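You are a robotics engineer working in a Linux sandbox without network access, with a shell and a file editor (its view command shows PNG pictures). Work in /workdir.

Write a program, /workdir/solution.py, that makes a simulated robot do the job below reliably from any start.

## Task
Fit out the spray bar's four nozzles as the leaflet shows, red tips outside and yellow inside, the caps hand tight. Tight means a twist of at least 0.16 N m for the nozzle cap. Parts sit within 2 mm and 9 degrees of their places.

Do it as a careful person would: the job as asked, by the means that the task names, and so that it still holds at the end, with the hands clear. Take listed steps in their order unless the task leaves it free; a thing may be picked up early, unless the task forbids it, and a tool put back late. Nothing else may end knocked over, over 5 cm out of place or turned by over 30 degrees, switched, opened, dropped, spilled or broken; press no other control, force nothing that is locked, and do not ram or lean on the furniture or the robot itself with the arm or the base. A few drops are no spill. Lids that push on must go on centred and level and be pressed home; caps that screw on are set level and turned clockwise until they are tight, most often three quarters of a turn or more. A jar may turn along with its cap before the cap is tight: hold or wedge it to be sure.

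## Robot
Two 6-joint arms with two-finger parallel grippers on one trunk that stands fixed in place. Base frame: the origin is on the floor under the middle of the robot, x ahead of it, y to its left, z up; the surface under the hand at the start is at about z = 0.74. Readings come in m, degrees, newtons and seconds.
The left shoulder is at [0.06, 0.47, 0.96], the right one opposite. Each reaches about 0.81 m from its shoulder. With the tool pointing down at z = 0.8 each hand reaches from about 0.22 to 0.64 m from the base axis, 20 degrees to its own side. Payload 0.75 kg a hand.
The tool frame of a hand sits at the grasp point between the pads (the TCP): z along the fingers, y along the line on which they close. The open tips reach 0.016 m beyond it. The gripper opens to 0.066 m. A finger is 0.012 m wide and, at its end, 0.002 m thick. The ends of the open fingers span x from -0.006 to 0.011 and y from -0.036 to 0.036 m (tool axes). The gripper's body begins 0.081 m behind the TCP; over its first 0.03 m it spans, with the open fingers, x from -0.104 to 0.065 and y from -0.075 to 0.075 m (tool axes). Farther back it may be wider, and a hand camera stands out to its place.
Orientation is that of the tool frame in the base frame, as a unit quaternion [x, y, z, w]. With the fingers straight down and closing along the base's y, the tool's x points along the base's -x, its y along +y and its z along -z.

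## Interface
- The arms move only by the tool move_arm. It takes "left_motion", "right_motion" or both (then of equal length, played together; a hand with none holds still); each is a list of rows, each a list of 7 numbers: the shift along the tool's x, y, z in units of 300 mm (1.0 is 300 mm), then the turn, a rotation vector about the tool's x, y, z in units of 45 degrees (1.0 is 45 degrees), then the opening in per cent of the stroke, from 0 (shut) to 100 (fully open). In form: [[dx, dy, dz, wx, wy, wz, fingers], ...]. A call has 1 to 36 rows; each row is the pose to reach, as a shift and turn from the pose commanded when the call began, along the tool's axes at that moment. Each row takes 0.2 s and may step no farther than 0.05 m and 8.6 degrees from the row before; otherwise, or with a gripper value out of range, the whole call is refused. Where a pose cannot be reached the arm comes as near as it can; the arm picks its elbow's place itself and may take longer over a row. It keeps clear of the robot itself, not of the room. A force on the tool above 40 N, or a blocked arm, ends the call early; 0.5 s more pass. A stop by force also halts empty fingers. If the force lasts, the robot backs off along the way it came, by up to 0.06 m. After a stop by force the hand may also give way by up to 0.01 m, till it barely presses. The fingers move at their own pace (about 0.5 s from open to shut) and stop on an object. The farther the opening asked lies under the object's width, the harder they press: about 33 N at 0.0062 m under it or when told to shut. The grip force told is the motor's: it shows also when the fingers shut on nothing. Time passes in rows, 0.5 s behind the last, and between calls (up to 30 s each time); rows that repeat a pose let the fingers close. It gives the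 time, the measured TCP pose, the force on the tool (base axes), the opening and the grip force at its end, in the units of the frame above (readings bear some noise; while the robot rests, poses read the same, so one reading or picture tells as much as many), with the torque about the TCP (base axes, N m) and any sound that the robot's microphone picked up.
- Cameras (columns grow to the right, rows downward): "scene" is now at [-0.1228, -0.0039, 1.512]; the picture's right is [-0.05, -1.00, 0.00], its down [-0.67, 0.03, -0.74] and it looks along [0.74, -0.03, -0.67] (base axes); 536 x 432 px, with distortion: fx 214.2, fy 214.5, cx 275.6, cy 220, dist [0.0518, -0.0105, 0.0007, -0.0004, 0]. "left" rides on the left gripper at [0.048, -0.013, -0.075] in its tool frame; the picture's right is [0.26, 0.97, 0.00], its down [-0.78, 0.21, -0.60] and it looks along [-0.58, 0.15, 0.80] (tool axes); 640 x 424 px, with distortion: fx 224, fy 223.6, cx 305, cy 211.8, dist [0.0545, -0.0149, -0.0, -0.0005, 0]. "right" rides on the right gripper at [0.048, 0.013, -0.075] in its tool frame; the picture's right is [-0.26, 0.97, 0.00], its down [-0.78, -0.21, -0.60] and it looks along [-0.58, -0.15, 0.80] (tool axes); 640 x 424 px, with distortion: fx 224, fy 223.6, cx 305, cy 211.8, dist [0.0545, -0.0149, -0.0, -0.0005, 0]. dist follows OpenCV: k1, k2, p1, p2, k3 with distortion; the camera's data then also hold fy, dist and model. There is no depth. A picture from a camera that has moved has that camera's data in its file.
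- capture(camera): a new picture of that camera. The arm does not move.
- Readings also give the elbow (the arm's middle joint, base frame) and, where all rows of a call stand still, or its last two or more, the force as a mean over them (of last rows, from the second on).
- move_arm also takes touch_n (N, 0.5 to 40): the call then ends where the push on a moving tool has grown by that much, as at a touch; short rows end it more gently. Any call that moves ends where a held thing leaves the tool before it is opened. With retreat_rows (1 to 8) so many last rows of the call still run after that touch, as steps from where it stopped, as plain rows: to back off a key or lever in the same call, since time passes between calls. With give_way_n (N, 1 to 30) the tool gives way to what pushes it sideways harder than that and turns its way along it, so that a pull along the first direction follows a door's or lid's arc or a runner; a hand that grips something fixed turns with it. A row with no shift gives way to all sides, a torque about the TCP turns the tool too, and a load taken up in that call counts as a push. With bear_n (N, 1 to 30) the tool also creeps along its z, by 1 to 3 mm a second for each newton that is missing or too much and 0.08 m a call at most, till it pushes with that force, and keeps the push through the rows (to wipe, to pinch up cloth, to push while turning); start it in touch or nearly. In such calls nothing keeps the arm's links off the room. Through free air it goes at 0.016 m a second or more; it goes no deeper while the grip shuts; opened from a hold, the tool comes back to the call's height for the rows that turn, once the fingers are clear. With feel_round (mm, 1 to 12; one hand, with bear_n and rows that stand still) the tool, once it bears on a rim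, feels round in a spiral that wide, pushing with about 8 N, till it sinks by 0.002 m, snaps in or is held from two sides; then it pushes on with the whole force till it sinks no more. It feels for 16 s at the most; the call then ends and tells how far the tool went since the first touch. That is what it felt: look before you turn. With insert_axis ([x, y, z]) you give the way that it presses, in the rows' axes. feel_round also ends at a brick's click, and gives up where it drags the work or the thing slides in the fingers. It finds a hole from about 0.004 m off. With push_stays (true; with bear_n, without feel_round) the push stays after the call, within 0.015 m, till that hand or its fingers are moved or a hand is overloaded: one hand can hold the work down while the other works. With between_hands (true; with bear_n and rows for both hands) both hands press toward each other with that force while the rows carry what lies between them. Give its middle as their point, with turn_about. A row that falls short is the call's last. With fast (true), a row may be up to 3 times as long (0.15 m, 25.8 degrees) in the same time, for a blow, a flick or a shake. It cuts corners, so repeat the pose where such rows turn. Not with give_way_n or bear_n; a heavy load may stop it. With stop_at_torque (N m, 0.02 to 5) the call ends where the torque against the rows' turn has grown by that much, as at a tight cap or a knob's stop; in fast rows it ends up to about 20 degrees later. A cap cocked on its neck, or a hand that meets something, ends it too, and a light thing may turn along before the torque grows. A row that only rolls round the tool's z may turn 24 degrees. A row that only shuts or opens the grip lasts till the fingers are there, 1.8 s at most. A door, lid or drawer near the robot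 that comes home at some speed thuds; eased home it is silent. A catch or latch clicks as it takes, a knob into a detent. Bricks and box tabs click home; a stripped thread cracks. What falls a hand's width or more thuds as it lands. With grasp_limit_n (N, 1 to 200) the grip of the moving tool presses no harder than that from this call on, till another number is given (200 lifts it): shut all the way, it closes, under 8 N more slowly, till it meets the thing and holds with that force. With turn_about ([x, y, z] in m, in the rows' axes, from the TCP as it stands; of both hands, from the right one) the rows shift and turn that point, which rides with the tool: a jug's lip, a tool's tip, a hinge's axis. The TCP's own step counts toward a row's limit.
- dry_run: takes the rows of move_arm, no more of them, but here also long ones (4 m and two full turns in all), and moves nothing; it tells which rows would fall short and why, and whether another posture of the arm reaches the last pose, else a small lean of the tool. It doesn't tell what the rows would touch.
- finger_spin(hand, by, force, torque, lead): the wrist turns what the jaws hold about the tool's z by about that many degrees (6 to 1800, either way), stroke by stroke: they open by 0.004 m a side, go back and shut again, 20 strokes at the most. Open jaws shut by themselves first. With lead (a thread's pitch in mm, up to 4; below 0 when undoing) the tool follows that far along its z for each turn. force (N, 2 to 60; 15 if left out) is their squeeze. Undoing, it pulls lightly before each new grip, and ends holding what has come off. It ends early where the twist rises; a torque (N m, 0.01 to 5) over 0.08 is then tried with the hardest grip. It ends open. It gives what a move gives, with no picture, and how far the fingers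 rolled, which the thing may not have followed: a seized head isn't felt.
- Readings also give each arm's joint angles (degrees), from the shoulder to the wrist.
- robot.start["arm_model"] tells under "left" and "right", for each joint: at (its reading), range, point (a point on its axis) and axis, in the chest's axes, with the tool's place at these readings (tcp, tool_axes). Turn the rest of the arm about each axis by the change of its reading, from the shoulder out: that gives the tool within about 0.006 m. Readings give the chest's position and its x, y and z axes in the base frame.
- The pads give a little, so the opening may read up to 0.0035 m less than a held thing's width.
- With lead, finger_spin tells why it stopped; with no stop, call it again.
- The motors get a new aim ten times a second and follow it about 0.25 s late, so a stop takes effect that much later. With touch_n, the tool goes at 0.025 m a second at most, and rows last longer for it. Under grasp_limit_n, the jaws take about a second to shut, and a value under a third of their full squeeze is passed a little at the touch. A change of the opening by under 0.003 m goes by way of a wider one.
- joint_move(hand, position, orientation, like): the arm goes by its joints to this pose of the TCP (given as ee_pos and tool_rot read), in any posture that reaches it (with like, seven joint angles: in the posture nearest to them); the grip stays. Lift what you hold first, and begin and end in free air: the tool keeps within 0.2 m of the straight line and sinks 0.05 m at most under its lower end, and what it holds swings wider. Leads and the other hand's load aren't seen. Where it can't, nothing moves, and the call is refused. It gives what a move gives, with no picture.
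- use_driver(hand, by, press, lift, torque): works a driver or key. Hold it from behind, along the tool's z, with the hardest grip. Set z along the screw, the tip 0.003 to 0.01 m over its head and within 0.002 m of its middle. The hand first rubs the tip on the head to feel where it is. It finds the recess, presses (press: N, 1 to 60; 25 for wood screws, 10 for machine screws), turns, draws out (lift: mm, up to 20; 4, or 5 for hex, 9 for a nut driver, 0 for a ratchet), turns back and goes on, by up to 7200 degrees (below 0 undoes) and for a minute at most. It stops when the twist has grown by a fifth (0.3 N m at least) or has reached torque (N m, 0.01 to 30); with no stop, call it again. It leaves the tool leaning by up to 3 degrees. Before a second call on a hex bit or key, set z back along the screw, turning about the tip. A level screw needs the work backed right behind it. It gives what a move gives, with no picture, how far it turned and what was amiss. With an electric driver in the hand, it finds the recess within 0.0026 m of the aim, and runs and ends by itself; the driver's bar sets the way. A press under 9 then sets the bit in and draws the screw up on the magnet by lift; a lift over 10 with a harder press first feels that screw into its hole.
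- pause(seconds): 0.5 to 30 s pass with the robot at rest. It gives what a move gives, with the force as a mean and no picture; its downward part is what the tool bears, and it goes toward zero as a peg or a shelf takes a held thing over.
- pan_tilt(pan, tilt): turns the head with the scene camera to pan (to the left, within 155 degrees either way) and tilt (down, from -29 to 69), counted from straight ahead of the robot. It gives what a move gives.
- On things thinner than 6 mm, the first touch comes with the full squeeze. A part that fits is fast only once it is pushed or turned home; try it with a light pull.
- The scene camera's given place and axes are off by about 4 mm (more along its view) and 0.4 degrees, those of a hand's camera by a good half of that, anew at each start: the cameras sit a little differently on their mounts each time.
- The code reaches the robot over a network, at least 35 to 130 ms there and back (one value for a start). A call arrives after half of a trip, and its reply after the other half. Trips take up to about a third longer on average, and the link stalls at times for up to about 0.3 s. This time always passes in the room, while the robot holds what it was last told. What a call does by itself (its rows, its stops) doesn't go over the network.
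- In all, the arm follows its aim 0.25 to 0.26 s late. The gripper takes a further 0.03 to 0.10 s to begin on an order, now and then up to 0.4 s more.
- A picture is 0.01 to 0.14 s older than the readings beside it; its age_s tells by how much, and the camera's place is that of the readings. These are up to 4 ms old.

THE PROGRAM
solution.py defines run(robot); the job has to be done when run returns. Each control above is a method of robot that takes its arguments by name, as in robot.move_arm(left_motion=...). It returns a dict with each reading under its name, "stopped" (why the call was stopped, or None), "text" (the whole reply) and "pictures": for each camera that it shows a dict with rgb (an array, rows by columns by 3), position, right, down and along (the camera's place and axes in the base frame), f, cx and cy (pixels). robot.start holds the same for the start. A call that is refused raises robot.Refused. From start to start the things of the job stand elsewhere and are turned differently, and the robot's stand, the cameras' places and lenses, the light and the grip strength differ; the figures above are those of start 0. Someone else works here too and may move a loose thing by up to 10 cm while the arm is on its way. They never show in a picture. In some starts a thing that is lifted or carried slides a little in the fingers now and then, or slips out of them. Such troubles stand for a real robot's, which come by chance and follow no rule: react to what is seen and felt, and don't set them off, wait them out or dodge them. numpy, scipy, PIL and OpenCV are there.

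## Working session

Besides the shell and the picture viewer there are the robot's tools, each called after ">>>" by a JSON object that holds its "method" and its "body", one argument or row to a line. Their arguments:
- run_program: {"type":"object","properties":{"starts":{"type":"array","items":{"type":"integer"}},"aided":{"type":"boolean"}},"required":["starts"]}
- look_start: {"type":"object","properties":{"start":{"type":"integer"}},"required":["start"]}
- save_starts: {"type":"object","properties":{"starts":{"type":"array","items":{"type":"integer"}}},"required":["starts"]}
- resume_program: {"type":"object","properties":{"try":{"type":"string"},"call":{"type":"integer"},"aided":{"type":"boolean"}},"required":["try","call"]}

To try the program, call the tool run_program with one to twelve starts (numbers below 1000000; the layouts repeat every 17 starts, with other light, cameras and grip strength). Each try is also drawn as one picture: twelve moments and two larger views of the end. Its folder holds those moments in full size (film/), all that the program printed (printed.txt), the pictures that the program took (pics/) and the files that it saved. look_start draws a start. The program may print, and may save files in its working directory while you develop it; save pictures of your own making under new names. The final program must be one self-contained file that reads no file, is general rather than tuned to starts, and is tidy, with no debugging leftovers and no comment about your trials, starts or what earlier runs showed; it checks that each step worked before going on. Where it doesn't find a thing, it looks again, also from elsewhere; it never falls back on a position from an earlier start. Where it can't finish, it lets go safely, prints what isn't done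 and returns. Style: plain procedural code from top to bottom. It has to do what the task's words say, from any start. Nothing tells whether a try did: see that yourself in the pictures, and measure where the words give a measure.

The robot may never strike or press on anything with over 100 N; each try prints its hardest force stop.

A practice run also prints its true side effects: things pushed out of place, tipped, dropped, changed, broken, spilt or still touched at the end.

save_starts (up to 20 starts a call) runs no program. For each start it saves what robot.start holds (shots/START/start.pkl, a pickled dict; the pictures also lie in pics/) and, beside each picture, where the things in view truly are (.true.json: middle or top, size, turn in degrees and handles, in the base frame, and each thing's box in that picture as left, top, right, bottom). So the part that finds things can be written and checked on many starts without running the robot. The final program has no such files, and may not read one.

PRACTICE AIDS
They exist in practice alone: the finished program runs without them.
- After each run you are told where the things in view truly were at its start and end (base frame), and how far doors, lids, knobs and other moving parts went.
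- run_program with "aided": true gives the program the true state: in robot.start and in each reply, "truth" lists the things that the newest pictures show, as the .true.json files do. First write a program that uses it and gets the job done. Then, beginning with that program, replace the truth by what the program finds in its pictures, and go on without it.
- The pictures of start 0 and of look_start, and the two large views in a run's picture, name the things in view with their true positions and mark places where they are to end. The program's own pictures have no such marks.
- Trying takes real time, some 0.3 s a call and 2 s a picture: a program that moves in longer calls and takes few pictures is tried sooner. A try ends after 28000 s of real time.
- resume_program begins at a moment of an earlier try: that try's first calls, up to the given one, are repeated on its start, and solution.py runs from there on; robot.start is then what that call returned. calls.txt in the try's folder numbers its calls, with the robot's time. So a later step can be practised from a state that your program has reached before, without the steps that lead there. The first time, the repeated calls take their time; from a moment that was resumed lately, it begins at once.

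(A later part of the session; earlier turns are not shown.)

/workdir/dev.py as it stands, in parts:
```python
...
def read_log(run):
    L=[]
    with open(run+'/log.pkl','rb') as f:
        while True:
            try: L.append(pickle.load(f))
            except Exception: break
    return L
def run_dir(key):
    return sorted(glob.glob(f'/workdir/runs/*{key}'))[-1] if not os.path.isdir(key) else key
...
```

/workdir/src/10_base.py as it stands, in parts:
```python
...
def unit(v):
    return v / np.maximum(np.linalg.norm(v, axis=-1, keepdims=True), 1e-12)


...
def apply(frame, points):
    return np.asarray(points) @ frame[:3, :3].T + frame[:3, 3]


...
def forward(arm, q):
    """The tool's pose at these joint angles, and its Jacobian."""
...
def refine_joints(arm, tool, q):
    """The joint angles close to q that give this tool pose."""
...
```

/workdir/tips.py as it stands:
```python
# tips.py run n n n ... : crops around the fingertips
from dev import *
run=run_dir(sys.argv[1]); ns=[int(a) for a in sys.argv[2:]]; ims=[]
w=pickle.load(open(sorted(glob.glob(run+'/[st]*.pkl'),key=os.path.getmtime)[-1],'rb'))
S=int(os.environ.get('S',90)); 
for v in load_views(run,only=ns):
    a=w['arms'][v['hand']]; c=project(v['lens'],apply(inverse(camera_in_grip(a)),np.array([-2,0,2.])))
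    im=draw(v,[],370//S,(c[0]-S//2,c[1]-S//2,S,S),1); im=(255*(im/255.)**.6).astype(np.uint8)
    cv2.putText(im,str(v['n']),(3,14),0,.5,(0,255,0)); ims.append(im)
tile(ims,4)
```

```bash
cd /workdir && cat > t7.py <<'EOF'
from dev import *
def moves(r):
    run=run_dir(r); L=read_log(run); w=pickle.load(open(sorted(glob.glob(run+'/[st]*.pkl'))[-1],'rb')); last={}; out=[]
    for e in L:
        a=w['arms'][e['hand']]
        if e['kind']=='move':
            qa=refine_joints(a,e['aim'],e['q'])
            if e['hand'] in last:
                q0,qa0=last[e['hand']]
                out.append(dict(call=e['call'],hand=e['hand'],q=e['q'],dq=np.degrees(e['q']-q0),da=np.degrees(qa-qa0),lag=np.degrees(qa-e['q']),way=e['way'],lags=np.degrees(e['lags']),F=np.array(e['reply'][e['hand']+'_wrist_force']),T=np.array(e['reply'][e['hand']+'_ft_torque']),arm=a,opt=e['options'],reply=e['reply']))
            last[e['hand']]=(e['q'],qa)
    return out
if __name__=='__main__':
  for m in moves(sys.argv[1]):
    if int(sys.argv[2])<=m['call']<=int(sys.argv[3]):
        J=forward(m['arm'],m['q'])[1]; tau=J.T@np.r_[m['F']/1000,m['T']]
        f=lambda v:' '.join('%6.2f'%x for x in np.clip(v,-9,9))
        print(m['call'],m['hand'][0],'dq',f(m['dq']),'| lag',f(m['lag']),'| tau',f(tau))
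EOF
python3 t7.py 022_start7 82 164
```

```text
82 l dq  -9.00  -9.00   9.00   9.00   1.39   9.00 | lag  -0.02  -1.77  -0.02   0.31  -0.13   0.10 | tau  -0.25   0.22  -1.62   0.06  -1.00  -0.03
83 l dq  -9.00   0.63   9.00   9.00  -6.94   9.00 | lag  -0.17   0.06  -0.08   0.09  -0.16  -0.06 | tau  -0.19  -0.95  -0.85   0.10  -0.04  -0.06
85 l dq  -0.00   3.30   0.07   2.48  -1.75  -3.16 | lag  -0.11  -0.24  -0.18   0.56  -0.17  -0.63 | tau   0.35  -0.44   0.51  -0.11   0.51  -0.08
87 l dq   0.02   1.46  -0.07   1.48  -0.95  -1.97 | lag  -0.04  -0.18  -0.36   0.60  -0.11  -0.54 | tau  -0.22  -0.47   0.25  -0.11   0.24  -0.03
88 l dq   0.06   0.17  -0.26   0.11   0.01  -0.01 | lag  -0.10  -0.35  -0.09   0.50  -0.12  -0.53 | tau   0.22  -0.91   0.44   0.07   0.51   0.07
89 l dq  -0.16  -5.27   0.29  -4.81   2.48   5.82 | lag  -0.07  -1.37  -0.20   0.16   0.47   0.03 | tau  -0.51   0.61  -1.05   0.18  -0.83   0.05
90 l dq   9.00   9.00  -9.00  -9.00   5.00  -9.00 | lag  -0.06  -0.26  -1.01   0.09  -0.05  -0.54 | tau   0.41   0.77   1.96   0.04   1.00   0.05
91 l dq   9.00   9.00  -9.00  -9.00  -1.54  -9.00 | lag   0.10  -0.36  -0.46  -0.51  -0.19   0.42 | tau  -0.50  -0.91   0.03  -0.03   0.39   0.06
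93 l dq   0.01   0.65   0.05  -0.29  -1.39   0.24 | lag  -0.01  -0.13  -0.60  -0.67  -0.02   0.57 | tau   0.31  -1.21  -0.85   0.06  -0.23   0.06
94 l dq   0.01   0.16   0.03  -0.93  -0.02   0.48 | lag  -0.01  -0.19  -0.61   0.07   0.22  -0.00 | tau   0.26  -0.83  -0.25   0.07  -0.00   0.02
96 l dq  -0.02   0.69  -0.01   0.65  -0.20  -0.05 | lag   0.00  -0.51  -0.62   0.01  -0.19  -0.14 | tau  -0.14   0.15   1.61   0.02   1.10  -0.02
97 l dq   0.04  -0.06   0.59  -0.62  -0.60   0.66 | lag  -0.06  -1.84  -1.23   0.14   0.40  -0.32 | tau   0.32   1.23   0.19   0.08  -0.29   0.00
98 l dq  -0.00   0.02  -0.14  -0.16   0.19   0.18 | lag  -0.01  -2.23  -0.52  -0.05  -0.36   0.00 | tau   0.78   1.44   0.18   0.18  -0.37   0.01
99 l dq  -0.00  -0.04   0.04  -0.04  -0.18   0.13 | lag  -0.01  -2.44  -0.70   0.49  -0.07  -0.24 | tau   0.13   1.52   0.17  -0.04  -0.37  -0.06
100 l dq  -0.02  -0.07  -0.09   0.33   0.20  -0.24 | lag  -0.00  -2.62  -0.57   0.18  -0.30  -0.21 | tau   0.24   2.07   0.99   0.04   0.08  -0.05
101 l dq   0.00  -0.16  -0.30  -0.20   0.16   0.04 | lag  -0.02  -2.63  -0.36   0.06  -0.42   0.07 | tau  -0.55   1.81   0.29  -0.03  -0.20   0.02
102 l dq   0.02  -0.05  -0.14   0.22   0.40  -0.04 | lag  -0.04  -2.11  -0.53   0.33  -0.08  -0.42 | tau   0.53   1.12  -0.07   0.07  -0.43  -0.03
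103 l dq  -0.00   2.02  -0.12  -0.70  -1.65   0.95 | lag  -0.02  -0.25  -0.55   0.16  -0.17  -0.22 | tau  -0.26  -1.82  -0.34  -0.04   0.32   0.04
105 l dq   0.05   0.26  -0.06   0.32   0.21  -0.41 | lag  -0.06  -0.50  -0.49  -0.16  -0.38   0.18 | tau  -0.35  -0.17   1.00  -0.05   0.75  -0.04
106 l dq   0.01  -2.39  -1.47   0.97   3.24  -1.21 | lag  -0.12  -2.51  -0.54  -0.03  -0.14   0.00 | tau  -0.27   1.26   0.19   0.01  -0.28   0.04
108 l dq  -9.00  -7.90   7.89   9.00   9.00   9.00 | lag  -0.18  -1.62   0.03   0.58   0.08   0.05 | tau  -0.00   0.33  -1.00   0.00  -0.95  -0.08
109 l dq  -9.00   8.22   4.19   9.00   6.73   9.00 | lag  -0.01  -0.35  -0.23   0.60  -0.01  -0.34 | tau   0.26  -1.07  -0.37   0.14   0.30  -0.04
111 l dq   0.01   1.81  -0.13   0.75  -1.21  -1.68 | lag  -0.06  -0.33  -0.49   0.43  -0.02  -0.12 | tau   0.77  -0.33   0.52  -0.07   0.73  -0.08
113 l dq  -0.04   1.26  -0.01   0.56  -0.58  -1.20 | lag   0.01  -0.45  -0.48   0.09  -0.17   0.24 | tau   0.30  -0.51   0.75  -0.13   0.95  -0.02
114 l dq   0.03   0.15  -0.13  -0.07  -0.07   0.31 | lag  -0.02  -0.60  -0.35   0.16  -0.10  -0.06 | tau   0.88   0.05   1.12  -0.07   0.99  -0.01
115 l dq  -0.06  -3.35  -0.04  -1.30   2.14   2.37 | lag   0.09  -2.37   0.30   0.25  -0.19   0.03 | tau  -0.96   0.77  -1.30   0.18  -1.60   0.04
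116 l dq   9.00  -1.79  -9.00  -9.00  -9.00  -9.00 | lag   0.06  -0.54  -0.67  -0.13  -0.52  -0.31 | tau   0.13   0.12   1.74   0.03   1.49   0.04
117 l dq   9.00   9.00  -9.00  -9.00  -9.00  -9.00 | lag   0.02  -0.61  -0.46  -0.52  -0.05   0.32 | tau   0.04  -0.39  -0.49  -0.02  -0.29   0.01
119 l dq  -0.06   0.71   0.08  -0.72  -1.32   0.50 | lag   0.05  -0.44  -0.47  -0.58  -0.07   0.43 | tau  -0.27  -1.41  -0.91  -0.13  -0.24  -0.01
121 l dq  -0.02   0.40   0.30  -0.09  -0.41   0.09 | lag   0.00  -0.49  -0.73  -0.39   0.02   0.26 | tau   0.12   0.17   1.15   0.09   0.96   0.01
122 l dq   0.03   0.10  -0.32  -0.06   0.30  -0.01 | lag  -0.05  -2.64  -0.11  -0.37  -0.55   0.31 | tau  -0.85   2.00   1.03   0.03   0.25   0.04
123 l dq   0.00  -0.15   0.23  -0.31  -0.61   0.25 | lag  -0.03  -2.03  -0.67  -0.09   0.32   0.05 | tau   0.32   0.79  -0.28   0.03  -0.57  -0.01
124 l dq  -0.03   0.12  -0.27   0.90   0.53  -0.63 | lag   0.00  -2.09  -0.17  -0.51  -0.17   0.28 | tau   0.75   1.16   0.99   0.12   0.35  -0.04
125 l dq  -0.04  -0.10  -0.78   0.11   0.69  -0.47 | lag   0.01  -1.72   0.33  -0.89  -0.65   0.81 | tau  -0.54   1.17   1.66   0.03   1.05   0.01
126 l dq   0.05   0.08   0.26  -0.33  -0.23   0.32 | lag  -0.08  -0.22  -0.71  -0.15   0.21  -0.09 | tau  -0.34  -1.09  -0.78  -0.04  -0.21   0.07
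127 l dq  -0.01   0.18   0.33  -0.01  -0.23   0.01 | lag  -0.02  -0.32  -0.79  -0.44   0.25   0.26 | tau   0.27  -1.22  -0.93   0.01  -0.35   0.03
128 l dq  -0.03   1.68  -0.35  -0.73  -1.39   0.78 | lag   0.00  -0.15  -0.11  -0.48  -0.32   0.45 | tau   0.37  -3.18  -1.02  -0.05   0.20  -0.01
130 l dq   0.10   0.32   0.06  -0.21  -0.14   0.22 | lag  -0.10  -0.47  -0.18  -0.27  -0.17   0.23 | tau  -0.21  -1.21  -0.84  -0.05  -0.25   0.04
131 l dq  -0.22  -2.38  -0.65   1.27   2.75  -1.47 | lag  -0.01  -2.51  -1.00   0.32   0.23  -0.42 | tau  -0.61   1.06  -0.26  -0.10  -0.62  -0.01
133 l dq  -9.00  -9.00   9.00   9.00   9.00   9.00 | lag  -0.12  -1.39   0.16   0.17   0.08   0.08 | tau   0.15  -0.07  -1.65  -0.01  -1.16  -0.02
134 l dq  -7.34  -9.00   9.00   2.86   4.02   9.00 | lag  -0.02  -0.98  -0.31  -0.15   0.50   0.45 | tau   0.18   0.14  -1.19   0.05  -0.92  -0.04
135 r dq   9.00   9.00  -9.00   9.00  -9.00   9.00 | lag  -0.11  -0.61  -0.07   0.05  -0.38   0.05 | tau   0.19  -1.26  -0.37  -0.01   0.11  -0.04
137 r dq  -0.26   1.41  -0.09   0.08  -1.67  -0.27 | lag  -0.14  -0.63  -0.34   0.70  -0.43  -0.58 | tau  -0.07  -0.65   0.33   0.02   0.45   0.02
139 r dq  -0.02   0.73   0.01   1.01  -0.78  -0.84 | lag  -0.02  -0.44  -0.36   0.20  -0.58  -0.13 | tau   0.49   0.23   0.95   0.03   0.69  -0.00
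140 r dq   0.04   0.06  -0.04  -0.08  -0.40   0.16 | lag  -0.06  -0.40  -0.31   0.46  -0.26  -0.52 | tau   0.38  -0.72  -0.33   0.02   0.03  -0.04
141 r dq  -0.03   0.16   0.04  -0.09   0.73   0.05 | lag   0.01  -0.49  -0.38  -0.26  -0.31   0.28 | tau   0.57  -0.31   1.05   0.09   0.78   0.04
142 r dq   0.01  -0.02  -0.08   0.23  -0.42  -0.34 | lag  -0.02  -1.87  -0.25   0.26  -0.55  -0.20 | tau   0.40   1.79   1.70  -0.02   0.73  -0.00
143 r dq   0.01   0.03   0.03   0.26  -0.49  -0.21 | lag  -0.03  -1.90  -0.28  -0.00  -0.06   0.01 | tau  -0.17  -0.39  -0.05  -0.03  -0.03  -0.01
144 r dq  -0.03  -2.06   0.12  -0.97   3.38   1.02 | lag   0.11  -2.60  -0.65  -0.80  -0.26   0.88 | tau   0.19   2.27   1.04   0.02   0.13   0.03
145 r dq  -9.00  -9.00   9.00   9.00   8.95  -9.00 | lag  -0.16   0.06  -0.74   0.17   0.44  -0.19 | tau  -0.20  -1.60  -1.35   0.20  -0.36   0.01
147 r dq   0.00   1.60  -0.04   1.12  -1.00  -1.40 | lag  -0.01  -0.24  -0.50   0.86  -0.36  -0.58 | tau   0.42  -0.50   0.44  -0.02   0.58  -0.02
148 r dq   0.02  -0.19   0.16   0.91  -0.15  -0.79 | lag  -0.02  -2.06  -0.71   0.10  -0.21   0.03 | tau  -0.19   1.33  -0.42  -0.03  -0.64  -0.02
149 r dq  -0.02   0.05   0.48  -0.07  -0.49  -0.78 | lag   0.03  -0.24  -1.03  -0.47   0.09   0.68 | tau  -0.00  -0.71  -0.78   0.16  -0.26   0.02
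150 r dq   0.03  -0.67   0.54   1.07  -0.49  -1.22 | lag  -0.03  -1.73  -1.09  -0.20   0.14   0.54 | tau  -0.43   0.62  -1.44   0.09  -1.05  -0.03
151 r dq  -0.03   0.06   0.58   0.23  -0.29  -0.69 | lag   0.03   0.05  -1.13  -0.34  -0.14   0.37 | tau   0.77   0.05   0.89  -0.01   0.78  -0.00
152 r dq   0.03   0.13  -0.06  -0.12  -0.10  -0.03 | lag  -0.03  -0.11  -0.50   0.93  -0.65  -0.80 | tau  -0.09  -0.73   0.35  -0.00   0.49   0.04
153 r dq  -0.05  -0.04   0.02   0.61  -0.25  -0.88 | lag   0.06  -1.84  -0.58   0.21  -0.47   0.07 | tau  -0.68   0.49  -1.40   0.08  -1.05  -0.02
155 r dq  -0.02   0.22   0.35   0.01  -0.70  -0.57 | lag   0.03  -0.01  -0.91  -0.46   0.21   0.34 | tau   0.68  -0.54   0.06   0.16   0.31   0.03
156 r dq   0.14   0.08   0.02   0.14   0.13   0.39 | lag  -0.13  -0.40  -0.58   0.63   0.06  -0.62 | tau   0.33  -0.31   0.19  -0.02   0.15  -0.02
157 r dq  -0.02  -0.33   0.33  -0.13  -0.43  -0.40 | lag   0.03  -1.81  -0.89  -0.54   0.03   0.50 | tau  -0.91   0.84  -1.03   0.04  -0.96   0.02
158 r dq  -0.04   0.11  -0.16   0.88   0.02  -0.81 | lag   0.05  -0.76  -0.40  -0.14  -0.30   0.34 | tau  -0.24  -1.04  -1.46   0.14  -0.58  -0.04
159 r dq   0.08  -0.10   0.19  -0.71  -0.31   0.56 | lag  -0.08  -0.67  -0.75  -0.26   0.46   0.22 | tau  -0.47   0.55   0.06  -0.08  -0.25   0.01
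160 r dq  -0.04   1.98  -0.10   1.71  -1.22  -1.60 | lag   0.05   0.25  -0.47   0.22  -0.27  -0.46 | tau   0.13  -3.15  -0.66   0.20   0.60   0.01
162 r dq  -0.10   0.72  -0.23  -0.22   0.08   0.13 | lag   0.15  -0.47  -0.24   0.44  -0.35  -0.59 | tau   0.06  -0.95   0.06   0.03   0.31   0.01
163 r dq   0.17  -2.83  -0.71  -3.12   2.66   4.04 | lag   0.09  -2.40  -0.31   0.13  -0.23  -0.29 | tau  -0.93   1.66  -0.10  -0.12  -0.66   0.02
```

```bash
cd /workdir && ls x old; cat x/e4.py x/e3.py 2>/dev/null | head -60; head -c 600 runs/022_start7/calls.txt; python3 - <<'EOF'
from dev import *
L=read_log('runs/022_start7'); print({k:v for k,v in L[90]['reply'].items() if k not in('truth',)})
EOF
```

```text
old:
an4.py
an5.py
e2.py
e3.py
e4.py
errfit.py
geo0.py
sfm.py

x:
common.py
e10.py
e11.py
e12.py
e13.py
e5.py
e6.py
e7.py
e8.py
e9.py
survey.py
until.py
1 0.8 s joint_move
2 1.6 s joint_move
3 4.6 s move_arm
4 8.7 s move_arm
5 8.8 s capture
6 16.7 s move_arm
7 18.3 s move_arm
8 18.4 s capture
9 20.5 s move_arm
10 20.6 s capture
11 22.6 s move_arm
12 22.7 s capture
13 25.8 s move_arm
14 25.9 s capture
15 31.9 s move_arm
16 32.0 s capture
17 34.1 s move_arm
18 34.2 s capture
19 36.6 s move_arm
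20 36.7 s capture
21 43.0 s move_arm
22 43.1 s capture
23 45.1 s move_arm
24 45.2 s capture
25 47.2 s move_arm
26 47.3 s capture
27 49.4 s move_arm
28 49.5 s capture
29 51.3 s move_arm
30 51.4 s capture
31 53.6 s move_arm
32 53.8 s capture
33 59.4 s move_a{'stopped': None, 'text': "time: 213.9\nleft_ee_pos: [0.5678, 0.0521, 0.8525]\nleft_tool_rot: [0.93, -0.214, 0.291, 0.072]\nleft_wrist_force: [-1.3, 0.6, 1.4]\nleft_ft_torque: [-0.08, -0.01, -0.02]\nleft_grip_width: 0.014\nleft_grasp_force: 9.3\nleft_joint angles: [42.1, 48.3, 0.0, 60.9, -14.2, 37.7, -155.3]\nleft_elbow: [0.256, 0.2928, 1.1151]\nright_ee_pos: [0.3305, -0.4791, 0.9788]\nright_tool_rot: [0.0, 1.0, -0.003, 0.005]\nright_wrist_force: [0.1, 0.3, 0.0]\nright_ft_torque: [0.01, -0.04, -0.03]\nright_grip_width: 0.0659\nright_grasp_force: 0.0\nright_joint angles: [-1.7, -14.7, 0.0, 121.5, -0.2, 72.6, -1.8]\nright_elbow: [0.042, -0.469, 1.2649]\nleft joints allow a turn about the tool's z of: [20.0, -330.0]\nchest position: [0.0, 0.0002, 0.96]\nchest axes: [[1.0, 0.0, 0.0], [0.0, 1.0, 0.0], [0.0, 0.0, 1.0]]\nhead pan, tilt: [7.3, 46.9]", 'time': 213.9, 'left_ee_pos': [0.5678, 0.0521, 0.8525], 'left_tool_rot': [0.93, -0.214, 0.291, 0.072], 'left_wrist_force': [-1.3, 0.6, 1.4], 'left_ft_torque': [-0.08, -0.01, -0.02], 'left_grip_width': 0.014, 'left_grasp_force': 9.3, 'left_joint angles': [42.1, 48.3, 0.0, 60.9, -14.2, 37.7, -155.3], 'left_elbow': [0.256, 0.2928, 1.1151], 'right_ee_pos': [0.3305, -0.4791, 0.9788], 'right_tool_rot': [0.0, 1.0, -0.003, 0.005], 'right_wrist_force': [0.1, 0.3, 0.0], 'right_ft_torque': [0.01, -0.04, -0.03], 'right_grip_width': 0.0659, 'right_grasp_force': 0.0, 'right_joint angles': [-1.7, -14.7, 0.0, 121.5, -0.2, 72.6, -1.8], 'right_elbow': [0.042, -0.469, 1.2649], "left joints allow a turn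 about the tool's z of": [20.0, -330.0], 'chest position': [0.0, 0.0002, 0.96], 'chest axes': [[1.0, 0.0, 0.0], [0.0, 1.0, 0.0], [0.0, 0.0, 1.0]], 'head pan, tilt': [7.3, 46.9]}
```

```bash
cd /workdir && head -50 old/e4.py | cut -c1-220; head -40 x/e6.py | cut -c1-220; ls runs | head -12; for r in 011 012 013; do echo $r; head -30 runs/${r}_start0/printed.txt | cut -c1-200; done
```

```text
import pickle,time,os
def run(robot):
    st = robot.start
    np.set_printoptions(precision=2,suppress=True,linewidth=170)
    arms={h:make_arm(st,h) for h in ('left','right')}
    cmd={h:read_pose(st,h) for h in arms}
    log=[]
    def path(h,Ts,g=100,tag='',**kw):
        rows=[]
        for T in Ts:
            D=np.linalg.inv(cmd[h])@T
            rows.append([float(x) for x in np.r_[D[:3,3]/0.3,Rot.from_matrix(D[:3,:3]).as_rotvec(degrees=True)/45,g]])
        r=robot.move_arm(**{h+'_motion':rows},**kw)
        cmd[h]=Ts[-1].copy()
        log.append(dict(h=h,cmd=cmd[h].copy(),r=r,tag=tag))
        if r['stopped']: print(tag,r['stopped'])
        return r
    def go(h,T,g=100,tag='',n=1,**kw):
        D=np.linalg.inv(cmd[h])@T
        d=D[:3,3]; w=Rot.from_matrix(D[:3,:3]).as_rotvec()
        n=int(max(n,np.ceil(np.linalg.norm(d)/0.04),np.ceil(np.linalg.norm(w)/0.14)))
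        return path(h,[cmd[h]@pose(d*k/n,Rot.from_rotvec(w*k/n).as_matrix()) for k in range(1,n+1)],g,tag,**kw)
    def sh(T,d):
        T=T.copy(); T[:3,3]+=np.array(d)/1e3; return T
    h='left'
    go('right',pose([0.3,-0.35,1.0],ori()))
    go(h,pose([0.45,0.2,0.95],ori(-25,15,80)))
    T=pose([0.52,0.08,0.87],ori(-25,30,180)); go(h,T,tag='a')
    W=pose([0,0,0],Rot.from_euler('z',-2,degrees=True).as_matrix())
    for k in list(range(1,10))+list(range(8,-3,-1)): go(h,sh(T,[0.2*k,0.2*k,0]),tag='tang')
    T=cmd[h]
    for k in list(range(1,13))+list(range(11,-6,-1)): U=sh(T,[0.2*k,0.2*k,0]); path(h,[U@W,U],tag='tangw')
    T=cmd[h]
    for k in list(range(1,13))+list(range(11,-6,-1)): U=sh(T,[0.35*k,-0.35*k,0]); path(h,[U@W,U],tag='rad')
    q0,_=ik(arms[h],cmd[h],np.radians(log[-1]['r'][h+'_joint angles'])[J])
    for k in list(range(1,11))+list(range(9,-6,-1)): U=fk(arms[h],q0+np.radians([0,0,0,0,0.12*k,0])); path(h,[U@W,U],tag='q5')
    pickle.dump(dict(st=st,log=log),open('log.pkl','wb'))
def raw(world,arm,poses,**kw):
    back=inverse(arm['aim']); rows=[]
    for T in poses:
        s=back@T; rows.append([*(s[:3,3]/300).tolist(),*(np.degrees(rotation_vector(s[:3,:3]))/45).tolist(),100*arm['opening']/STROKE])
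    r=world['robot'].move_arm(**{arm['hand']+'_motion':rows},**kw); arm['aim']=poses[-1]; take_readings(world,r); trace(world,arm,'raw',r)
    return r
def run(robot):
    world=resume(robot,'/workdir/runs/010_start0/w1.pkl'); arm=world['arms']['left']
    travel(world,arm,pose((524,155,850),hand_axes(-5,30)))
    q0=refine_joints(arm,arm['aim'],arm['q']); F=lambda *d: forward(arm,q0+np.radians(d))[0]
    def jm(T):
        r=robot.joint_move(hand='left',position=(T[:3,3]/1000).tolist(),orientation=Rotation.from_matrix(T[:3,:3]).as_quat().tolist(),like=np.degrees(np.insert(refine_joints(arm,T,q0),2,0.)).tolist()); arm['aim']=T; take
    for name,kw in (('plain',{}),('fast',dict(fast=True)),('touch',dict(touch_n=35)),('joint',None),('give',dict(give_way_n=30)),('still',{})):
        Q=[]; jm(F(0,0,0,0,0,0))
        for k in range(8):
            A,B=F(1,0,0,2,2,2),F(0,0,0,0,0,0.01*k)
            if kw is None: jm(A); r=jm(B)
            else: raw(world,arm,[A],**kw); r=raw(world,arm,[B]*(1+4*(name=='still')),**kw)
            Q.append(np.r_[np.degrees(arm['q']-q0),(tool_pose(r,'left')-B)[:3,3]])
        Q=np.array(Q); note(name,r['time'],Q.mean(0),Q.std(0)); note(Q[:,3:6].T)
002_start1
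003_start0
005_start0
005_start3
005_start4
006_start0
007_start0
008_start0
009_start0
010_start0
011_start0
012_start0
011
strainer 27 [413.78 111.55 766.  ] 0.97 [ 0.72 -0.09 -0.42  0.14 -0.06  0.16]
strainer 28 [413.87 111.52 766.  ] 0.98 [ 0.82 -0.09 -0.7   0.14 -0.02  0.12]
   settle [1.04 0.59 0.44] [0.71 0.8  0.41] [0.6  0.29 0.4 ]
   closed 13.9 9.2
      T nozzle strainer [424. 111. 798.] yaw 73.0 tilt 8
   in hand [-0.02 -0.11  0.82] axis [ 0.55 -1.27 57.28] 0.96 38
  view 30 neck [523.56 155.87 808.89] bar [ 0.19  0.46 -0.  ] rel [ 1.47  3.85 31.2 ]
   in hand [-0.09  0.01  0.41] axis [ 0.81 -1.04 57.28] 0.96 38
      T nozzle strainer [532. 157. 841.] yaw 79.0 tilt 8
   settle [ 0.07 -1.07  0.33] [-0.27 -0.15  0.27] [ 0.44 -0.29  0.17] [-0.37  0.45 -0.72] [-0.05  0.94  0.  ] [ 1.26 -0.09  2.28]
  view 31 neck [523.41 155.87 809.04] bar [ 0.16  0.5  -0.  ] rel [-0.25  2.1  17.71]
   in hand [-0.03  0.02  0.42] axis [ 0.88 -0.79 57.28] 0.96 38
      T nozzle strainer [530. 155. 827.] yaw 78.0 tilt 8
   settle [-0.34  1.8  -2.3 ] [0.55 0.61 0.57] [ 1.77 -1.29  1.32] [-0.82  0.84 -1.3 ] [ 0.18 -0.38  1.77] [ 0.51 -0.6   1.4 ]
  view 32 neck [523.56 156.13 809.02] bar [ 0.23  0.72 -0.  ] rel [ 0.56  2.2  12.69]
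   in hand [-0.03  0.01  0.36] axis [ 0.95 -0.67 57.28] 0.97 38
      T nozzle strainer [531. 155. 822.] yaw 78.0 tilt 9
   settle [-0.5   0.51 -0.98] [0.62 0.76 1.24] [ 0.79 -1.11  0.68] [-1.73  0.45 -2.28] [-1.56 -0.11 -1.22] [-0.4  -0.67  0.94]
   down [0.12 0.94 1.23]
      T nozzle strainer [532. 156. 806.] yaw 78.0 tilt 8
      T nozzle strainer [530. 155. 784.] yaw 94.0 tilt 0
end view 34
core 35 [488.69 382.36 758.  ] 0.98 [ 0.77  0.78  1.24  0.06 -0.18  0.08]
core 36 [488.18 382.72 758.  ] 0.97 [ 0.82  1.34  0.09  0.13 -0.05  0.18]
   settle [-2.16 -1.4  -1.93] [ 0.28 -0.86  0.25] [-0.48  0.61 -0.65] [0.36 1.23 0.92] [1.68 1.38 0.74] [-1.58  0.09 -1.33]
   closed 13.9 8.6
      T swirl core [487. 384. 783.] yaw 177.0 tilt 1
   in hand [-2.76 -0.12 -0.52] axis [-0.82 -0.42 57.29] 0.94 22
  view 38 neck [523.56 156.33 808.85] bar [ 0.21  0.9  -0.  ] rel [-1.59  2.21 19.36]
   in hand [-0.27  0.02 -0.38] axis [ 0.2  -0.45 57.29] 0.76 19
012
plain 132.4 [ 0.09  0.5   0.43  0.36  0.21  0.11 -3.89  1.66 -7.92] [0.04 0.04 0.15 0.21 0.19 0.18 0.56 0.51 1.01]
[[ 0.38  0.52  0.69  0.19  0.54  0.03  0.43  0.14]
 [ 0.24  0.51  0.38  0.07 -0.08  0.05  0.12  0.39]
 [ 0.02 -0.04 -0.24  0.26  0.1   0.32  0.2   0.27]]
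fast 145.4 [ 0.14  0.6   0.56  0.21  0.34  0.38 -4.83  2.43 -9.67] [0.07 0.03 0.06 0.14 0.11 0.22 0.47 0.54 0.35]
[[ 0.4   0.29  0.39  0.11  0.04  0.03  0.15  0.27]
 [ 0.48  0.24  0.24  0.49  0.31  0.27  0.49  0.24]
 [ 0.15  0.36 -0.02  0.67  0.38  0.49  0.64  0.39]]
touch 163.7 [  0.1    0.69   0.53   0.31   0.24   0.23  -4.63   2.27 -10.27] [0.05 0.03 0.04 0.21 0.17 0.22 0.57 0.42 0.34]
[[ 0.31  0.01  0.54  0.09  0.42  0.07  0.54  0.49]
 [ 0.33  0.19  0.21  0.02  0.37  0.    0.29  0.53]
 [ 0.32  0.53  0.13  0.42 -0.07  0.42 -0.09  0.19]]
joint 177.2 [  0.15   0.73   0.5    0.24   0.28   0.32  -4.76   2.06 -10.5 ] [0.04 0.03 0.07 0.22 0.17 0.21 0.37 0.14 0.28]
[[ 0.16 -0.08  0.05  0.05  0.23  0.49  0.51  0.48]
 [ 0.14  0.11  0.21  0.4   0.37  0.4   0.57  0.03]
 [ 0.25  0.64  0.68  0.34  0.16  0.12  0.17  0.21]]
give 190.0 [  0.1    0.77   0.46   0.37   0.3    0.13  -4.61   2.24 -10.78] [0.06 0.02 0.08 0.27 0.17 0.33 0.35 0.28 0.29]
[[ 0.18  0.41  0.71  0.51  0.35 -0.05  0.76  0.1 ]
 [ 0.6   0.48  0.44  0.23  0.09  0.24  0.14  0.14]
 [ 0.51  0.06 -0.16 -0.12  0.02  0.63 -0.32  0.42]]
still 209.2 [  0.06   0.77   0.55   0.22   0.17   0.07  -4.36   2.68 -11.03] [0.05 0.03 0.08 0.25 0.19 0.2  0.44 0.31 0.28]
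[[ 0.33 -0.    0.51  0.66 -0.15  0.17  0.06  0.23]
 [ 0.44  0.    0.26  0.25  0.06  0.43  0.07 -0.14]
 [-0.11 -0.09 -0.04 -0.16  0.37  0.39  0.03  0.16]]
013
all [ 0.16  0.36  0.78  0.35  0.34  0.2  -6.25 -1.19 -8.75] [0.1  0.07 0.16 0.12 0.23 0.11 0.43 0.56 0.27]
twist1 [ 0.18  0.85  0.07 -0.53  0.26  0.68 -2.26 -0.15 -8.44] [0.05 0.04 0.11 0.17 0.15 0.31 0.38 0.37 0.61]
twist4 [  0.18   1.02   0.08  -0.12   0.13   0.29  -2.55  -1.08 -10.34] [0.04 0.02 0.12 0.13 0.16 0.2  0.39 0.28 0.42]
twist-4 [-0.15  0.36  0.83  0.2  -0.24 -0.04 -4.77  1.27 -8.37] [0.06 0.08 0.15 0.19 0.22 0.29 0.28 0.4  0.33]
[-0.19  0.18  1.22  0.12 -0.56 -0.08 -5.64  1.41 -8.55]
[-0.24  0.29  0.94  0.39 -0.34 -0.46 -5.09  1.66 -8.35]
[-0.26  0.17  1.15  0.24 -0.52 -0.26 -5.4   1.94 -8.15]
[-0.13  0.22  0.99  0.13 -0.19  0.01 -5.5   1.38 -7.95]
[-0.19  0.26  1.07  0.02 -0.43  0.04 -5.2   1.83 -8.45]
[-0.09  0.33  0.97  0.17 -0.3  -0.19 -5.24  0.83 -8.75]
[-0.2   0.29  0.96  0.13 -0.2  -0.01 -5.37  2.08 -8.35]
[-0.2   0.3   0.9   0.3  -0.08 -0.23 -5.54  1.96 -8.35]
[-0.24  0.33  0.74  0.54 -0.21 -0.73 -4.53  1.56 -7.85]
[-0.14  0.33  0.81  0.33 -0.05 -0.35 -5.22  1.33 -8.15]
[-0.15  0.21  1.09  0.22 -0.19 -0.4  -5.97  1.54 -8.35]
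[-0.13  0.43  0.65  0.47  0.02 -0.46 -4.85  0.97 -8.35]
[ 0.11  0.79 -0.07  0.18  0.61  0.17 -3.06 -0.22 -7.75]
[  0.29   1.13   0.06  -0.07   0.33   0.49  -3.34  -1.75 -11.25]
[  0.19   1.46   0.21   0.05   0.14   0.29  -4.38  -1.13 -15.25]
[  0.25   1.65   0.38  -0.21  -0.1    0.6   -4.87  -1.47 -17.65]
[  0.37   1.9    0.34  -0.47   0.17   0.81  -5.76  -1.59 -19.75]
[  0.23   1.86   0.38  -0.07   0.02   0.27  -5.84  -1.29 -19.95]
[  0.29   1.71   0.73  -0.26  -0.38   0.78  -6.28  -2.07 -20.05]
[  0.31   1.95   0.2   -0.15   0.4    0.32  -6.09  -1.46 -20.05]
[  0.29   1.83   0.51  -0.61  -0.2    0.75  -5.57  -1.34 -19.75]
[  0.25   1.81   0.34  -0.22   0.04   0.53  -5.57  -1.34 -19.15]
[  0.3    2.    -0.08  -0.03   0.76   0.21  -5.76  -1.23 -19.45]
[  0.37   1.82   0.33  -0.59   0.12   0.79  -5.59  -1.84 -19.05]
```

```bash
cd /workdir && S=120 python3 tips.py 022_start9 39 40 67 68 69 70 71 74 77 88 89 90; grep -n "in hand \(69\|70\|72\|73\|75\|76\|87\|88\)\|neck \(69\|70\|72\|73\|75\|76\|87\|88\)" runs/022_start9/notes.txt | cut -c1-200; python3 t7.py 022_start9 112 124
```

```text
47:  in hand 69 0.75 [ 2.33 -0.34 -3.43] turn [-0.08 -2.31 -0.06] T:str 578,-36,840 t2 y-5
48:  neck 69 [-0.55  0.41 -2.38 -0.37 -0.14 -0.27] bar [74.7  -0.14] local [ 0.13 -0.02] 0.19
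50:  in hand 70 0.77 [ 2.54 -0.32 -3.91] turn [-0.15 -2.43 -0.1 ] T:str 579,-33,832 t2 y-5
51:  neck 70 [ 0.58 -0.58 -0.21 -0.11 -0.14 -0.27] bar [74.88 -0.12] local [ 0.18 -0.11] 0.26
54:  in hand 72 0.88 [ 1.31 -0.05 -3.41] turn [ 1.12 -0.66  0.78] T:str 580,-33,840 t3 y-5
55:  neck 72 [ 0.09  0.51 -1.87 -0.32 -0.18 -0.42] bar [75.02 -0.3 ] local [0.29 0.04] 0.39
57:  in hand 73 0.87 [ 1.21 -0.09 -3.02] turn [ 1.17 -0.38  0.81] T:str 580,-33,827 t3 y-6
58:  neck 73 [ 0.46 -0.35 -0.78 -0.22 -0.18 -0.35] bar [75.19 -0.36] local [0.3  0.01] 0.32
61:  in hand 75 0.84 [-0.12 -0.2  -1.39] turn [ 1.39 -3.6   0.87] T:str 580,-34,836 t5 y-5
62:  neck 75 [ 0.23  0.27 -1.65 -0.35 -0.17 -0.32] bar [75.2  -0.49] local [0.3  0.02] 0.42
64:  in hand 76 0.83 [-0.09 -0.23 -1.41] turn [ 1.56 -3.47  1.  ] T:str 579,-34,825 t5 y-5
65:  neck 76 [ 0.31 -0.83 -0.91 -0.21 -0.09 -0.31] bar [75.26 -0.46] local [ 0.25 -0.07] 0.31
87:  in hand 87 0.82 [-0.63  0.02 -2.14] turn [-0.34  1.94 -0.23] T:str 578,-129,831 t0 y120
88:  neck 87 [-0.42  0.86 -1.94 -0.26 -0.08 -0.19] bar [75.21 -0.06] local [ 0.04 -0.05] 0.16
90:  in hand 88 0.81 [-1.48  0.03 -2.39] turn [-0.58 -2.59 -0.34] T:str 579,-125,828 t1 y120
91:  neck 88 [-0.36  0.66 -2.   -0.26 -0.12 -0.2 ] bar [75.25 -0.05] local [ 0.11 -0.16] 0.19
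112 r dq   9.00   9.00  -9.00  -4.57  -9.00  -9.00 | lag  -0.03  -0.48   0.37  -0.68  -0.64   0.46 | tau  -0.12  -1.37  -1.08  -0.09  -0.35   0.01
114 r dq  -0.06   1.16   1.60  -1.36  -2.75   1.47 | lag  -0.21  -0.19  -0.32  -0.15  -0.09  -0.05 | tau   0.03  -1.76  -1.31  -0.08  -0.40  -0.01
116 r dq   0.08   0.89  -0.04  -1.02  -0.94   0.93 | lag  -0.14  -0.13  -0.47  -0.66  -0.63   0.63 | tau  -0.11  -1.93   0.58  -0.01   0.94   0.02
117 r dq   0.13   0.13   0.07  -0.65  -0.62   0.65 | lag  -0.18  -0.13  -0.64  -0.55  -0.01   0.33 | tau   0.66  -2.10  -0.11   0.12   0.43   0.05
118 r dq   0.24   0.08  -0.00  -1.36   0.07   1.07 | lag  -0.28  -0.17  -0.60  -0.10   0.38  -0.18 | tau   0.15  -2.31   0.01   0.04   0.50   0.05
119 r dq   0.26   0.12  -0.09  -1.33   0.33   1.18 | lag  -0.29  -0.24  -0.54  -0.13   0.24  -0.39 | tau   0.78  -1.32   0.22   0.15   0.37   0.03
120 r dq   0.19   0.06  -0.03  -1.09   0.27   0.56 | lag  -0.22  -0.24  -0.62  -0.45   0.27   0.19 | tau   0.27  -0.43   0.71   0.12   0.48   0.01
121 r dq   0.22   0.08  -0.04  -1.07   0.29   0.15 | lag  -0.24  -0.28  -0.62  -0.48   0.17   0.64 | tau   0.31  -0.78   0.66   0.12   0.54   0.02
122 r dq   0.26   0.11   0.06  -1.66   0.14   1.04 | lag  -0.28  -0.34  -0.74  -0.07   0.25  -0.04 | tau  -0.25  -0.82   0.89   0.05   0.75   0.02
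123 r dq  -9.00  -9.00   9.00   9.00   9.00   9.00 | lag  -0.22  -1.47  -0.20   0.19   0.36  -0.14 | tau   0.09  -0.04  -1.75   0.02  -1.23  -0.03
124 r dq  -9.00  -9.00   9.00   7.03   9.00   9.00 | lag  -0.28  -0.82  -0.25  -0.03   0.22   0.16 | tau  -0.11  -0.06  -0.74  -0.02  -0.55  -0.01
```

View /workdir/v/a.png

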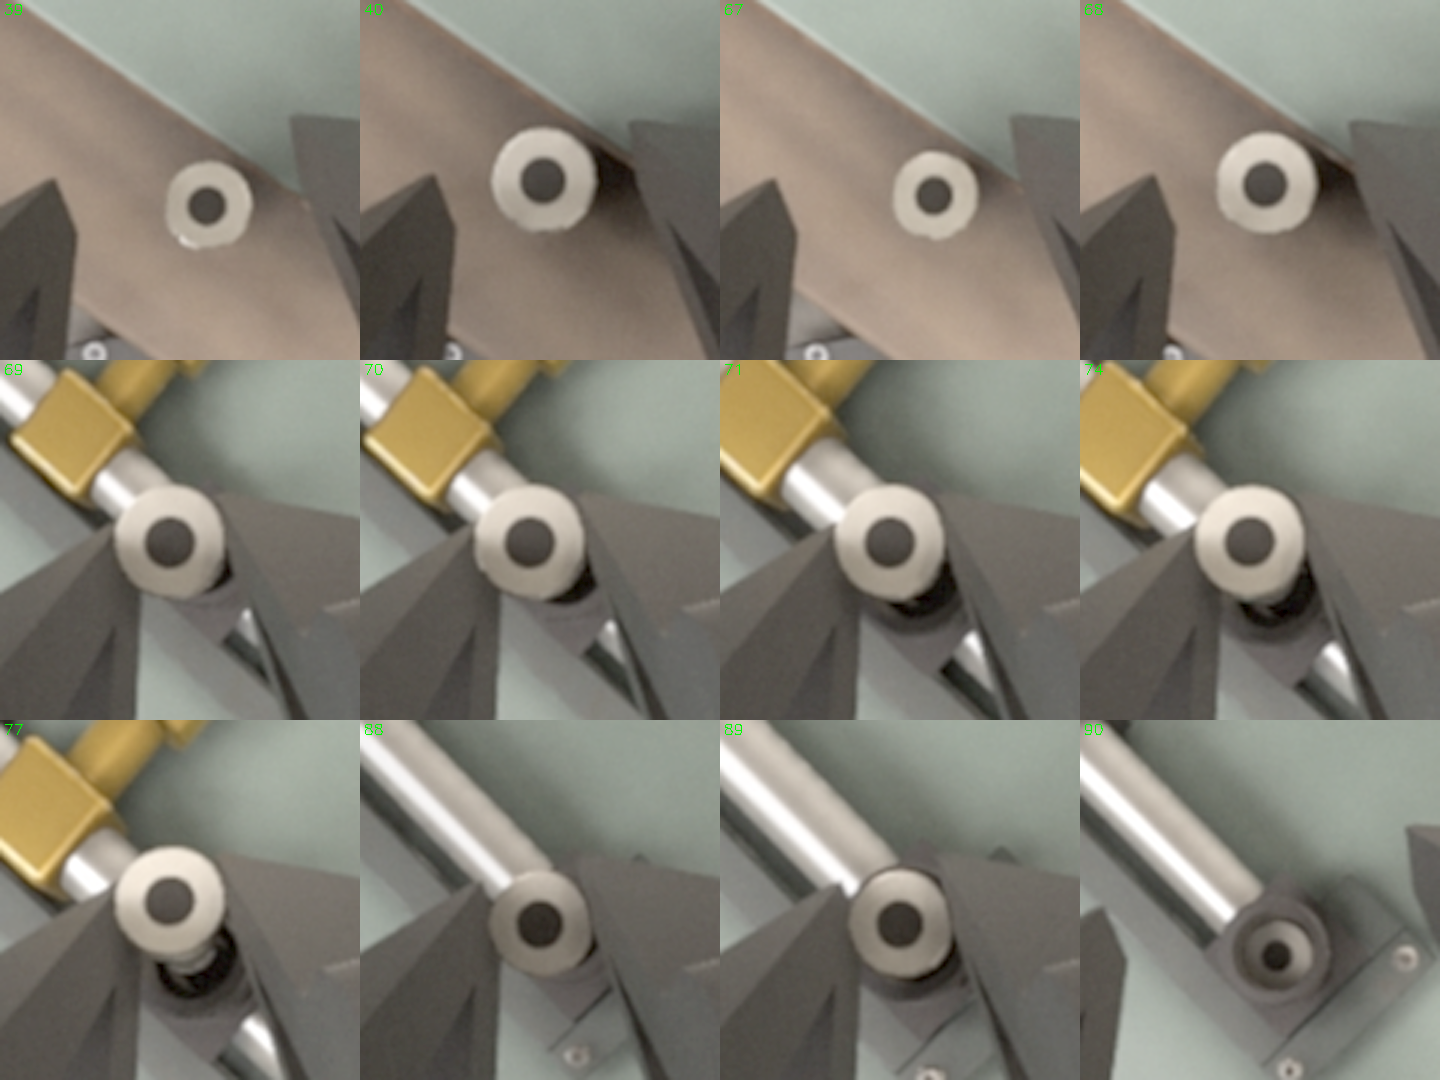

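```bash
cd /workdir && cat > t8.py <<'EOF'
from dev import *
import matplotlib; matplotlib.use('Agg'); import matplotlib.pyplot as plt
EOF
python3 t8.py; ls runs/021_start18; cat > t8.py <<'EOF'
from dev import *
from t7 import moves
import t7
def mv(run):
    L=read_log(run); w=pickle.load(open([f for f in glob.glob(run+'/*.pkl') if 'log' not in f][0],'rb')); last={}; out=[]
    for e in L:
        a=w['arms'][e['hand']]
        if e['kind']=='move':
            qa=refine_joints(a,e['aim'],e['q'])
            if e['hand'] in last:
                T,J=forward(a,e['q']); wr=apply(T,-200*Z); sh=a['points'][1]; el=1000*np.array(e['reply'][e['hand']+'_elbow']); d=unit((wr-sh)*(1,1,0)); hand=apply(T,-120*Z)
                out.append((e['hand']=='left',*np.degrees(e['q']-last[e['hand']]),*np.degrees(qa-e['q']),*e['way'],(el-sh)@d,(wr-sh)@d,(hand-sh)@d))
            last[e['hand']]=e['q']
    return np.array(out,float)
for run in sys.argv[1:]:
    M=mv(run)
    for h in (1,0):
        m=M[M[:,0]==h]; s=run[-7:]+' '+'rl'[h]
        for j,sg in ((1,-1),(1,1),(2,-1),(2,1),(0,-1),(0,1),(3,-1),(3,1),(4,-1),(4,1)):
            k=(m[:,13+j]*sg>.95)&(np.abs(m[:,1+j])>1.0)
            if k.sum()<2: s+=' |  --'; continue
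            if j==1 and sg<0:
                r=m[k,20]; c=np.polyfit(r-350,m[k,7+j],1); s+=' | up %.2f slope %.2f sd %.2f n%d'%(c[1],c[0]*100,np.std(m[k,7+j]-np.polyval(c,r-350)),k.sum())
            else: s+=' | %d%s %.2f~%.2f'%(j,'-+'[sg>0],np.median(m[k,7+j]),m[k,7+j].std())
        print(s)
EOF
python3 t8.py runs/021* runs/022*
```

```text
calls.txt
film
film.png
log.pkl
pics
printed.txt
solution.py
w0.pkl
w1.pkl
start18 l |  -- |  -- |  -- |  -- |  -- |  -- |  -- |  -- | 4- -0.39~0.11 |  --
start18 r |  -- |  -- |  -- |  -- |  -- |  -- |  -- |  -- | 4- -0.32~0.25 |  --
start19 l |  -- |  -- |  -- |  -- |  -- |  -- |  -- |  -- |  -- |  --
start19 r |  -- |  -- |  -- |  -- |  -- |  -- |  -- |  -- | 4- -0.17~0.37 |  --
start20 l |  -- |  -- |  -- |  -- |  -- |  -- |  -- |  -- |  -- |  --
start20 r |  -- |  -- |  -- |  -- |  -- |  -- |  -- |  -- | 4- -0.34~0.08 |  --
start21 l |  -- |  -- |  -- |  -- |  -- |  -- |  -- |  -- | 4- -0.37~0.21 |  --
start21 r |  -- |  -- |  -- |  -- |  -- |  -- |  -- |  -- | 4- -0.15~0.33 |  --
start22 l |  -- |  -- |  -- |  -- |  -- |  -- |  -- |  -- |  -- |  --
start22 r |  -- |  -- |  -- |  -- |  -- |  -- |  -- |  -- | 4- 0.02~0.01 |  --
start23 l |  -- |  -- |  -- |  -- |  -- |  -- |  -- |  -- | 4- -0.39~0.05 |  --
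start23 r |  -- |  -- |  -- |  -- |  -- |  -- |  -- |  -- | 4- -0.20~0.09 |  --
start27 l |  -- |  -- |  -- |  -- |  -- |  -- |  -- |  -- | 4- -0.42~0.06 |  --
start27 r |  -- |  -- |  -- |  -- |  -- |  -- |  -- |  -- | 4- -0.29~0.09 |  --
start32 l |  -- |  -- |  -- |  -- |  -- |  -- |  -- |  -- | 4- -0.15~0.03 |  --
start32 r |  -- |  -- |  -- |  -- |  -- |  -- |  -- |  -- | 4- -0.44~0.21 |  --
_start7 l | up -1.65 slope -0.37 sd 0.11 n30 | 1+ -0.28~0.19 | 2- -0.69~0.34 | 2+ -0.15~0.35 | 0- -0.06~0.14 | 0+ 0.12~0.12 | 3- -0.15~0.33 | 3+ 0.15~0.36 | 4- -0.07~0.23 | 4+ 0.14~0.27
_start7 r | up -1.78 slope -0.39 sd 0.00 n3 | 1+ -0.41~0.35 |  -- | 2+ -0.07~0.52 |  -- |  -- | 3- -0.03~0.16 | 3+ 0.20~0.30 | 4- -0.36~0.31 | 4+ -0.25~0.01
_start9 l | up -1.70 slope -0.36 sd 0.17 n19 | 1+ -0.32~0.24 | 2- -0.78~0.43 | 2+ -0.14~0.33 | 0- -0.18~0.09 | 0+ 0.10~0.10 | 3- -0.07~0.31 | 3+ 0.18~0.36 | 4- -0.17~0.25 | 4+ 0.16~0.25
_start9 r | up -1.49 slope -0.42 sd 0.21 n11 | 1+ -0.37~0.30 | 2- -0.98~0.37 | 2+ 0.20~0.45 | 0- -0.24~0.07 | 0+ 0.17~0.11 | 3- -0.28~0.35 | 3+ 0.09~0.27 | 4- -0.14~0.34 | 4+ 0.10~0.30Traceback (most recent call last):
  File "/workdir/t8.py", line 2, in <module>
    import matplotlib; matplotlib.use('Agg'); import matplotlib.pyplot as plt
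    ^^^^^^^^^^^^^^^^^
ModuleNotFoundError: No module named 'matplotlib'
```

```bash
cd /workdir && sed -i 's/sg>.95/sg>.65/' t8.py && python3 t8.py runs/021* | cut -c1-150
```

```text
start18 l | up -1.46 slope -0.56 sd 0.12 n7 | 1+ -0.29~0.13 | 2- -0.85~0.15 | 2+ 0.12~0.14 | 0- -0.08~0.08 | 0+ 0.00~0.09 | 3- -0.30~0.27 | 3+ 0.30~0.
start18 r | up -1.43 slope -0.53 sd 0.11 n7 | 1+ -0.31~0.12 | 2- -0.88~0.16 | 2+ -0.13~0.13 | 0- -0.17~0.09 | 0+ 0.02~0.09 | 3- -0.08~0.21 | 3+ 0.19~0
start19 l | up -1.43 slope -0.41 sd 0.15 n6 | 1+ -0.39~0.14 | 2- -0.86~0.22 | 2+ 0.03~0.17 | 0- -0.13~0.06 | 0+ -0.04~0.07 | 3- -0.09~0.17 | 3+ 0.27~0
start19 r | up -1.39 slope -0.55 sd 0.23 n7 | 1+ -0.31~0.13 | 2- -0.96~0.20 | 2+ 0.13~0.23 | 0- -0.05~0.10 | 0+ -0.10~0.14 | 3- -0.26~0.29 | 3+ 0.18~0
start20 l | up -1.40 slope -0.48 sd 0.09 n6 | 1+ -0.39~0.22 | 2- -0.80~0.29 | 2+ -0.02~0.19 | 0- -0.18~0.12 | 0+ -0.04~0.08 | 3- -0.06~0.20 | 3+ 0.12~
start20 r | up -1.40 slope -0.36 sd 0.08 n7 | 1+ -0.48~0.13 | 2- -0.79~0.20 | 2+ -0.04~0.25 | 0- -0.08~0.07 | 0+ -0.04~0.12 | 3- -0.24~0.24 | 3+ 0.17~
start21 l | up -1.43 slope -0.51 sd 0.15 n7 | 1+ -0.27~0.11 | 2- -0.93~0.26 | 2+ -0.00~0.15 | 0- -0.17~0.09 | 0+ -0.01~0.07 | 3- 0.10~0.23 | 3+ 0.05~0
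start21 r | up -1.37 slope -0.48 sd 0.10 n7 | 1+ -0.28~0.11 | 2- -0.75~0.09 | 2+ -0.12~0.19 | 0- -0.13~0.07 | 0+ -0.08~0.08 | 3- -0.05~0.29 | 3+ 0.21~
start22 l | up -1.51 slope -0.36 sd 0.22 n6 | 1+ -0.42~0.13 | 2- -0.75~0.12 | 2+ 0.03~0.23 | 0- -0.06~0.16 | 0+ -0.09~0.10 | 3- -0.15~0.15 | 3+ 0.10~0
start22 r | up -1.48 slope -0.46 sd 0.22 n7 | 1+ -0.42~0.27 | 2- -0.80~0.38 | 2+ 0.04~0.29 | 0- -0.12~0.11 | 0+ 0.05~0.13 | 3- -0.21~0.28 | 3+ 0.17~0.
start23 l | up -1.38 slope -0.41 sd 0.15 n7 | 1+ -0.20~0.26 | 2- -0.86~0.38 | 2+ 0.03~0.21 | 0- -0.10~0.13 | 0+ -0.00~0.10 | 3- -0.09~0.13 | 3+ -0.00~
start23 r | up -1.47 slope -0.67 sd 0.10 n7 | 1+ -0.26~0.17 | 2- -0.89~0.21 | 2+ -0.20~0.16 | 0- 0.02~0.06 | 0+ -0.03~0.08 | 3- -0.11~0.21 | 3+ 0.02~0
start27 l | up -1.45 slope -0.46 sd 0.11 n8 | 1+ -0.36~0.09 | 2- -0.66~0.17 | 2+ -0.00~0.10 | 0- -0.12~0.11 | 0+ -0.07~0.06 | 3- -0.05~0.16 | 3+ 0.10~
start27 r | up -1.40 slope -0.56 sd 0.11 n7 | 1+ -0.28~0.12 | 2- -0.94~0.23 | 2+ -0.03~0.10 | 0- -0.05~0.12 | 0+ -0.03~0.07 | 3- 0.04~0.15 | 3+ 0.21~0
start32 l | up -1.37 slope -0.47 sd 0.19 n7 | 1+ -0.32~0.19 | 2- -0.76~0.32 | 2+ -0.03~0.29 | 0- -0.10~0.10 | 0+ -0.08~0.12 | 3- -0.05~0.20 | 3+ 0.24~
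start32 r | up -1.39 slope -0.43 sd 0.13 n7 | 1+ -0.29~0.15 | 2- -0.91~0.20 | 2+ 0.02~0.18 | 0- -0.08~0.11 | 0+ 0.05~0.08 | 3- -0.14~0.29 | 3+ 0.14~0.
```

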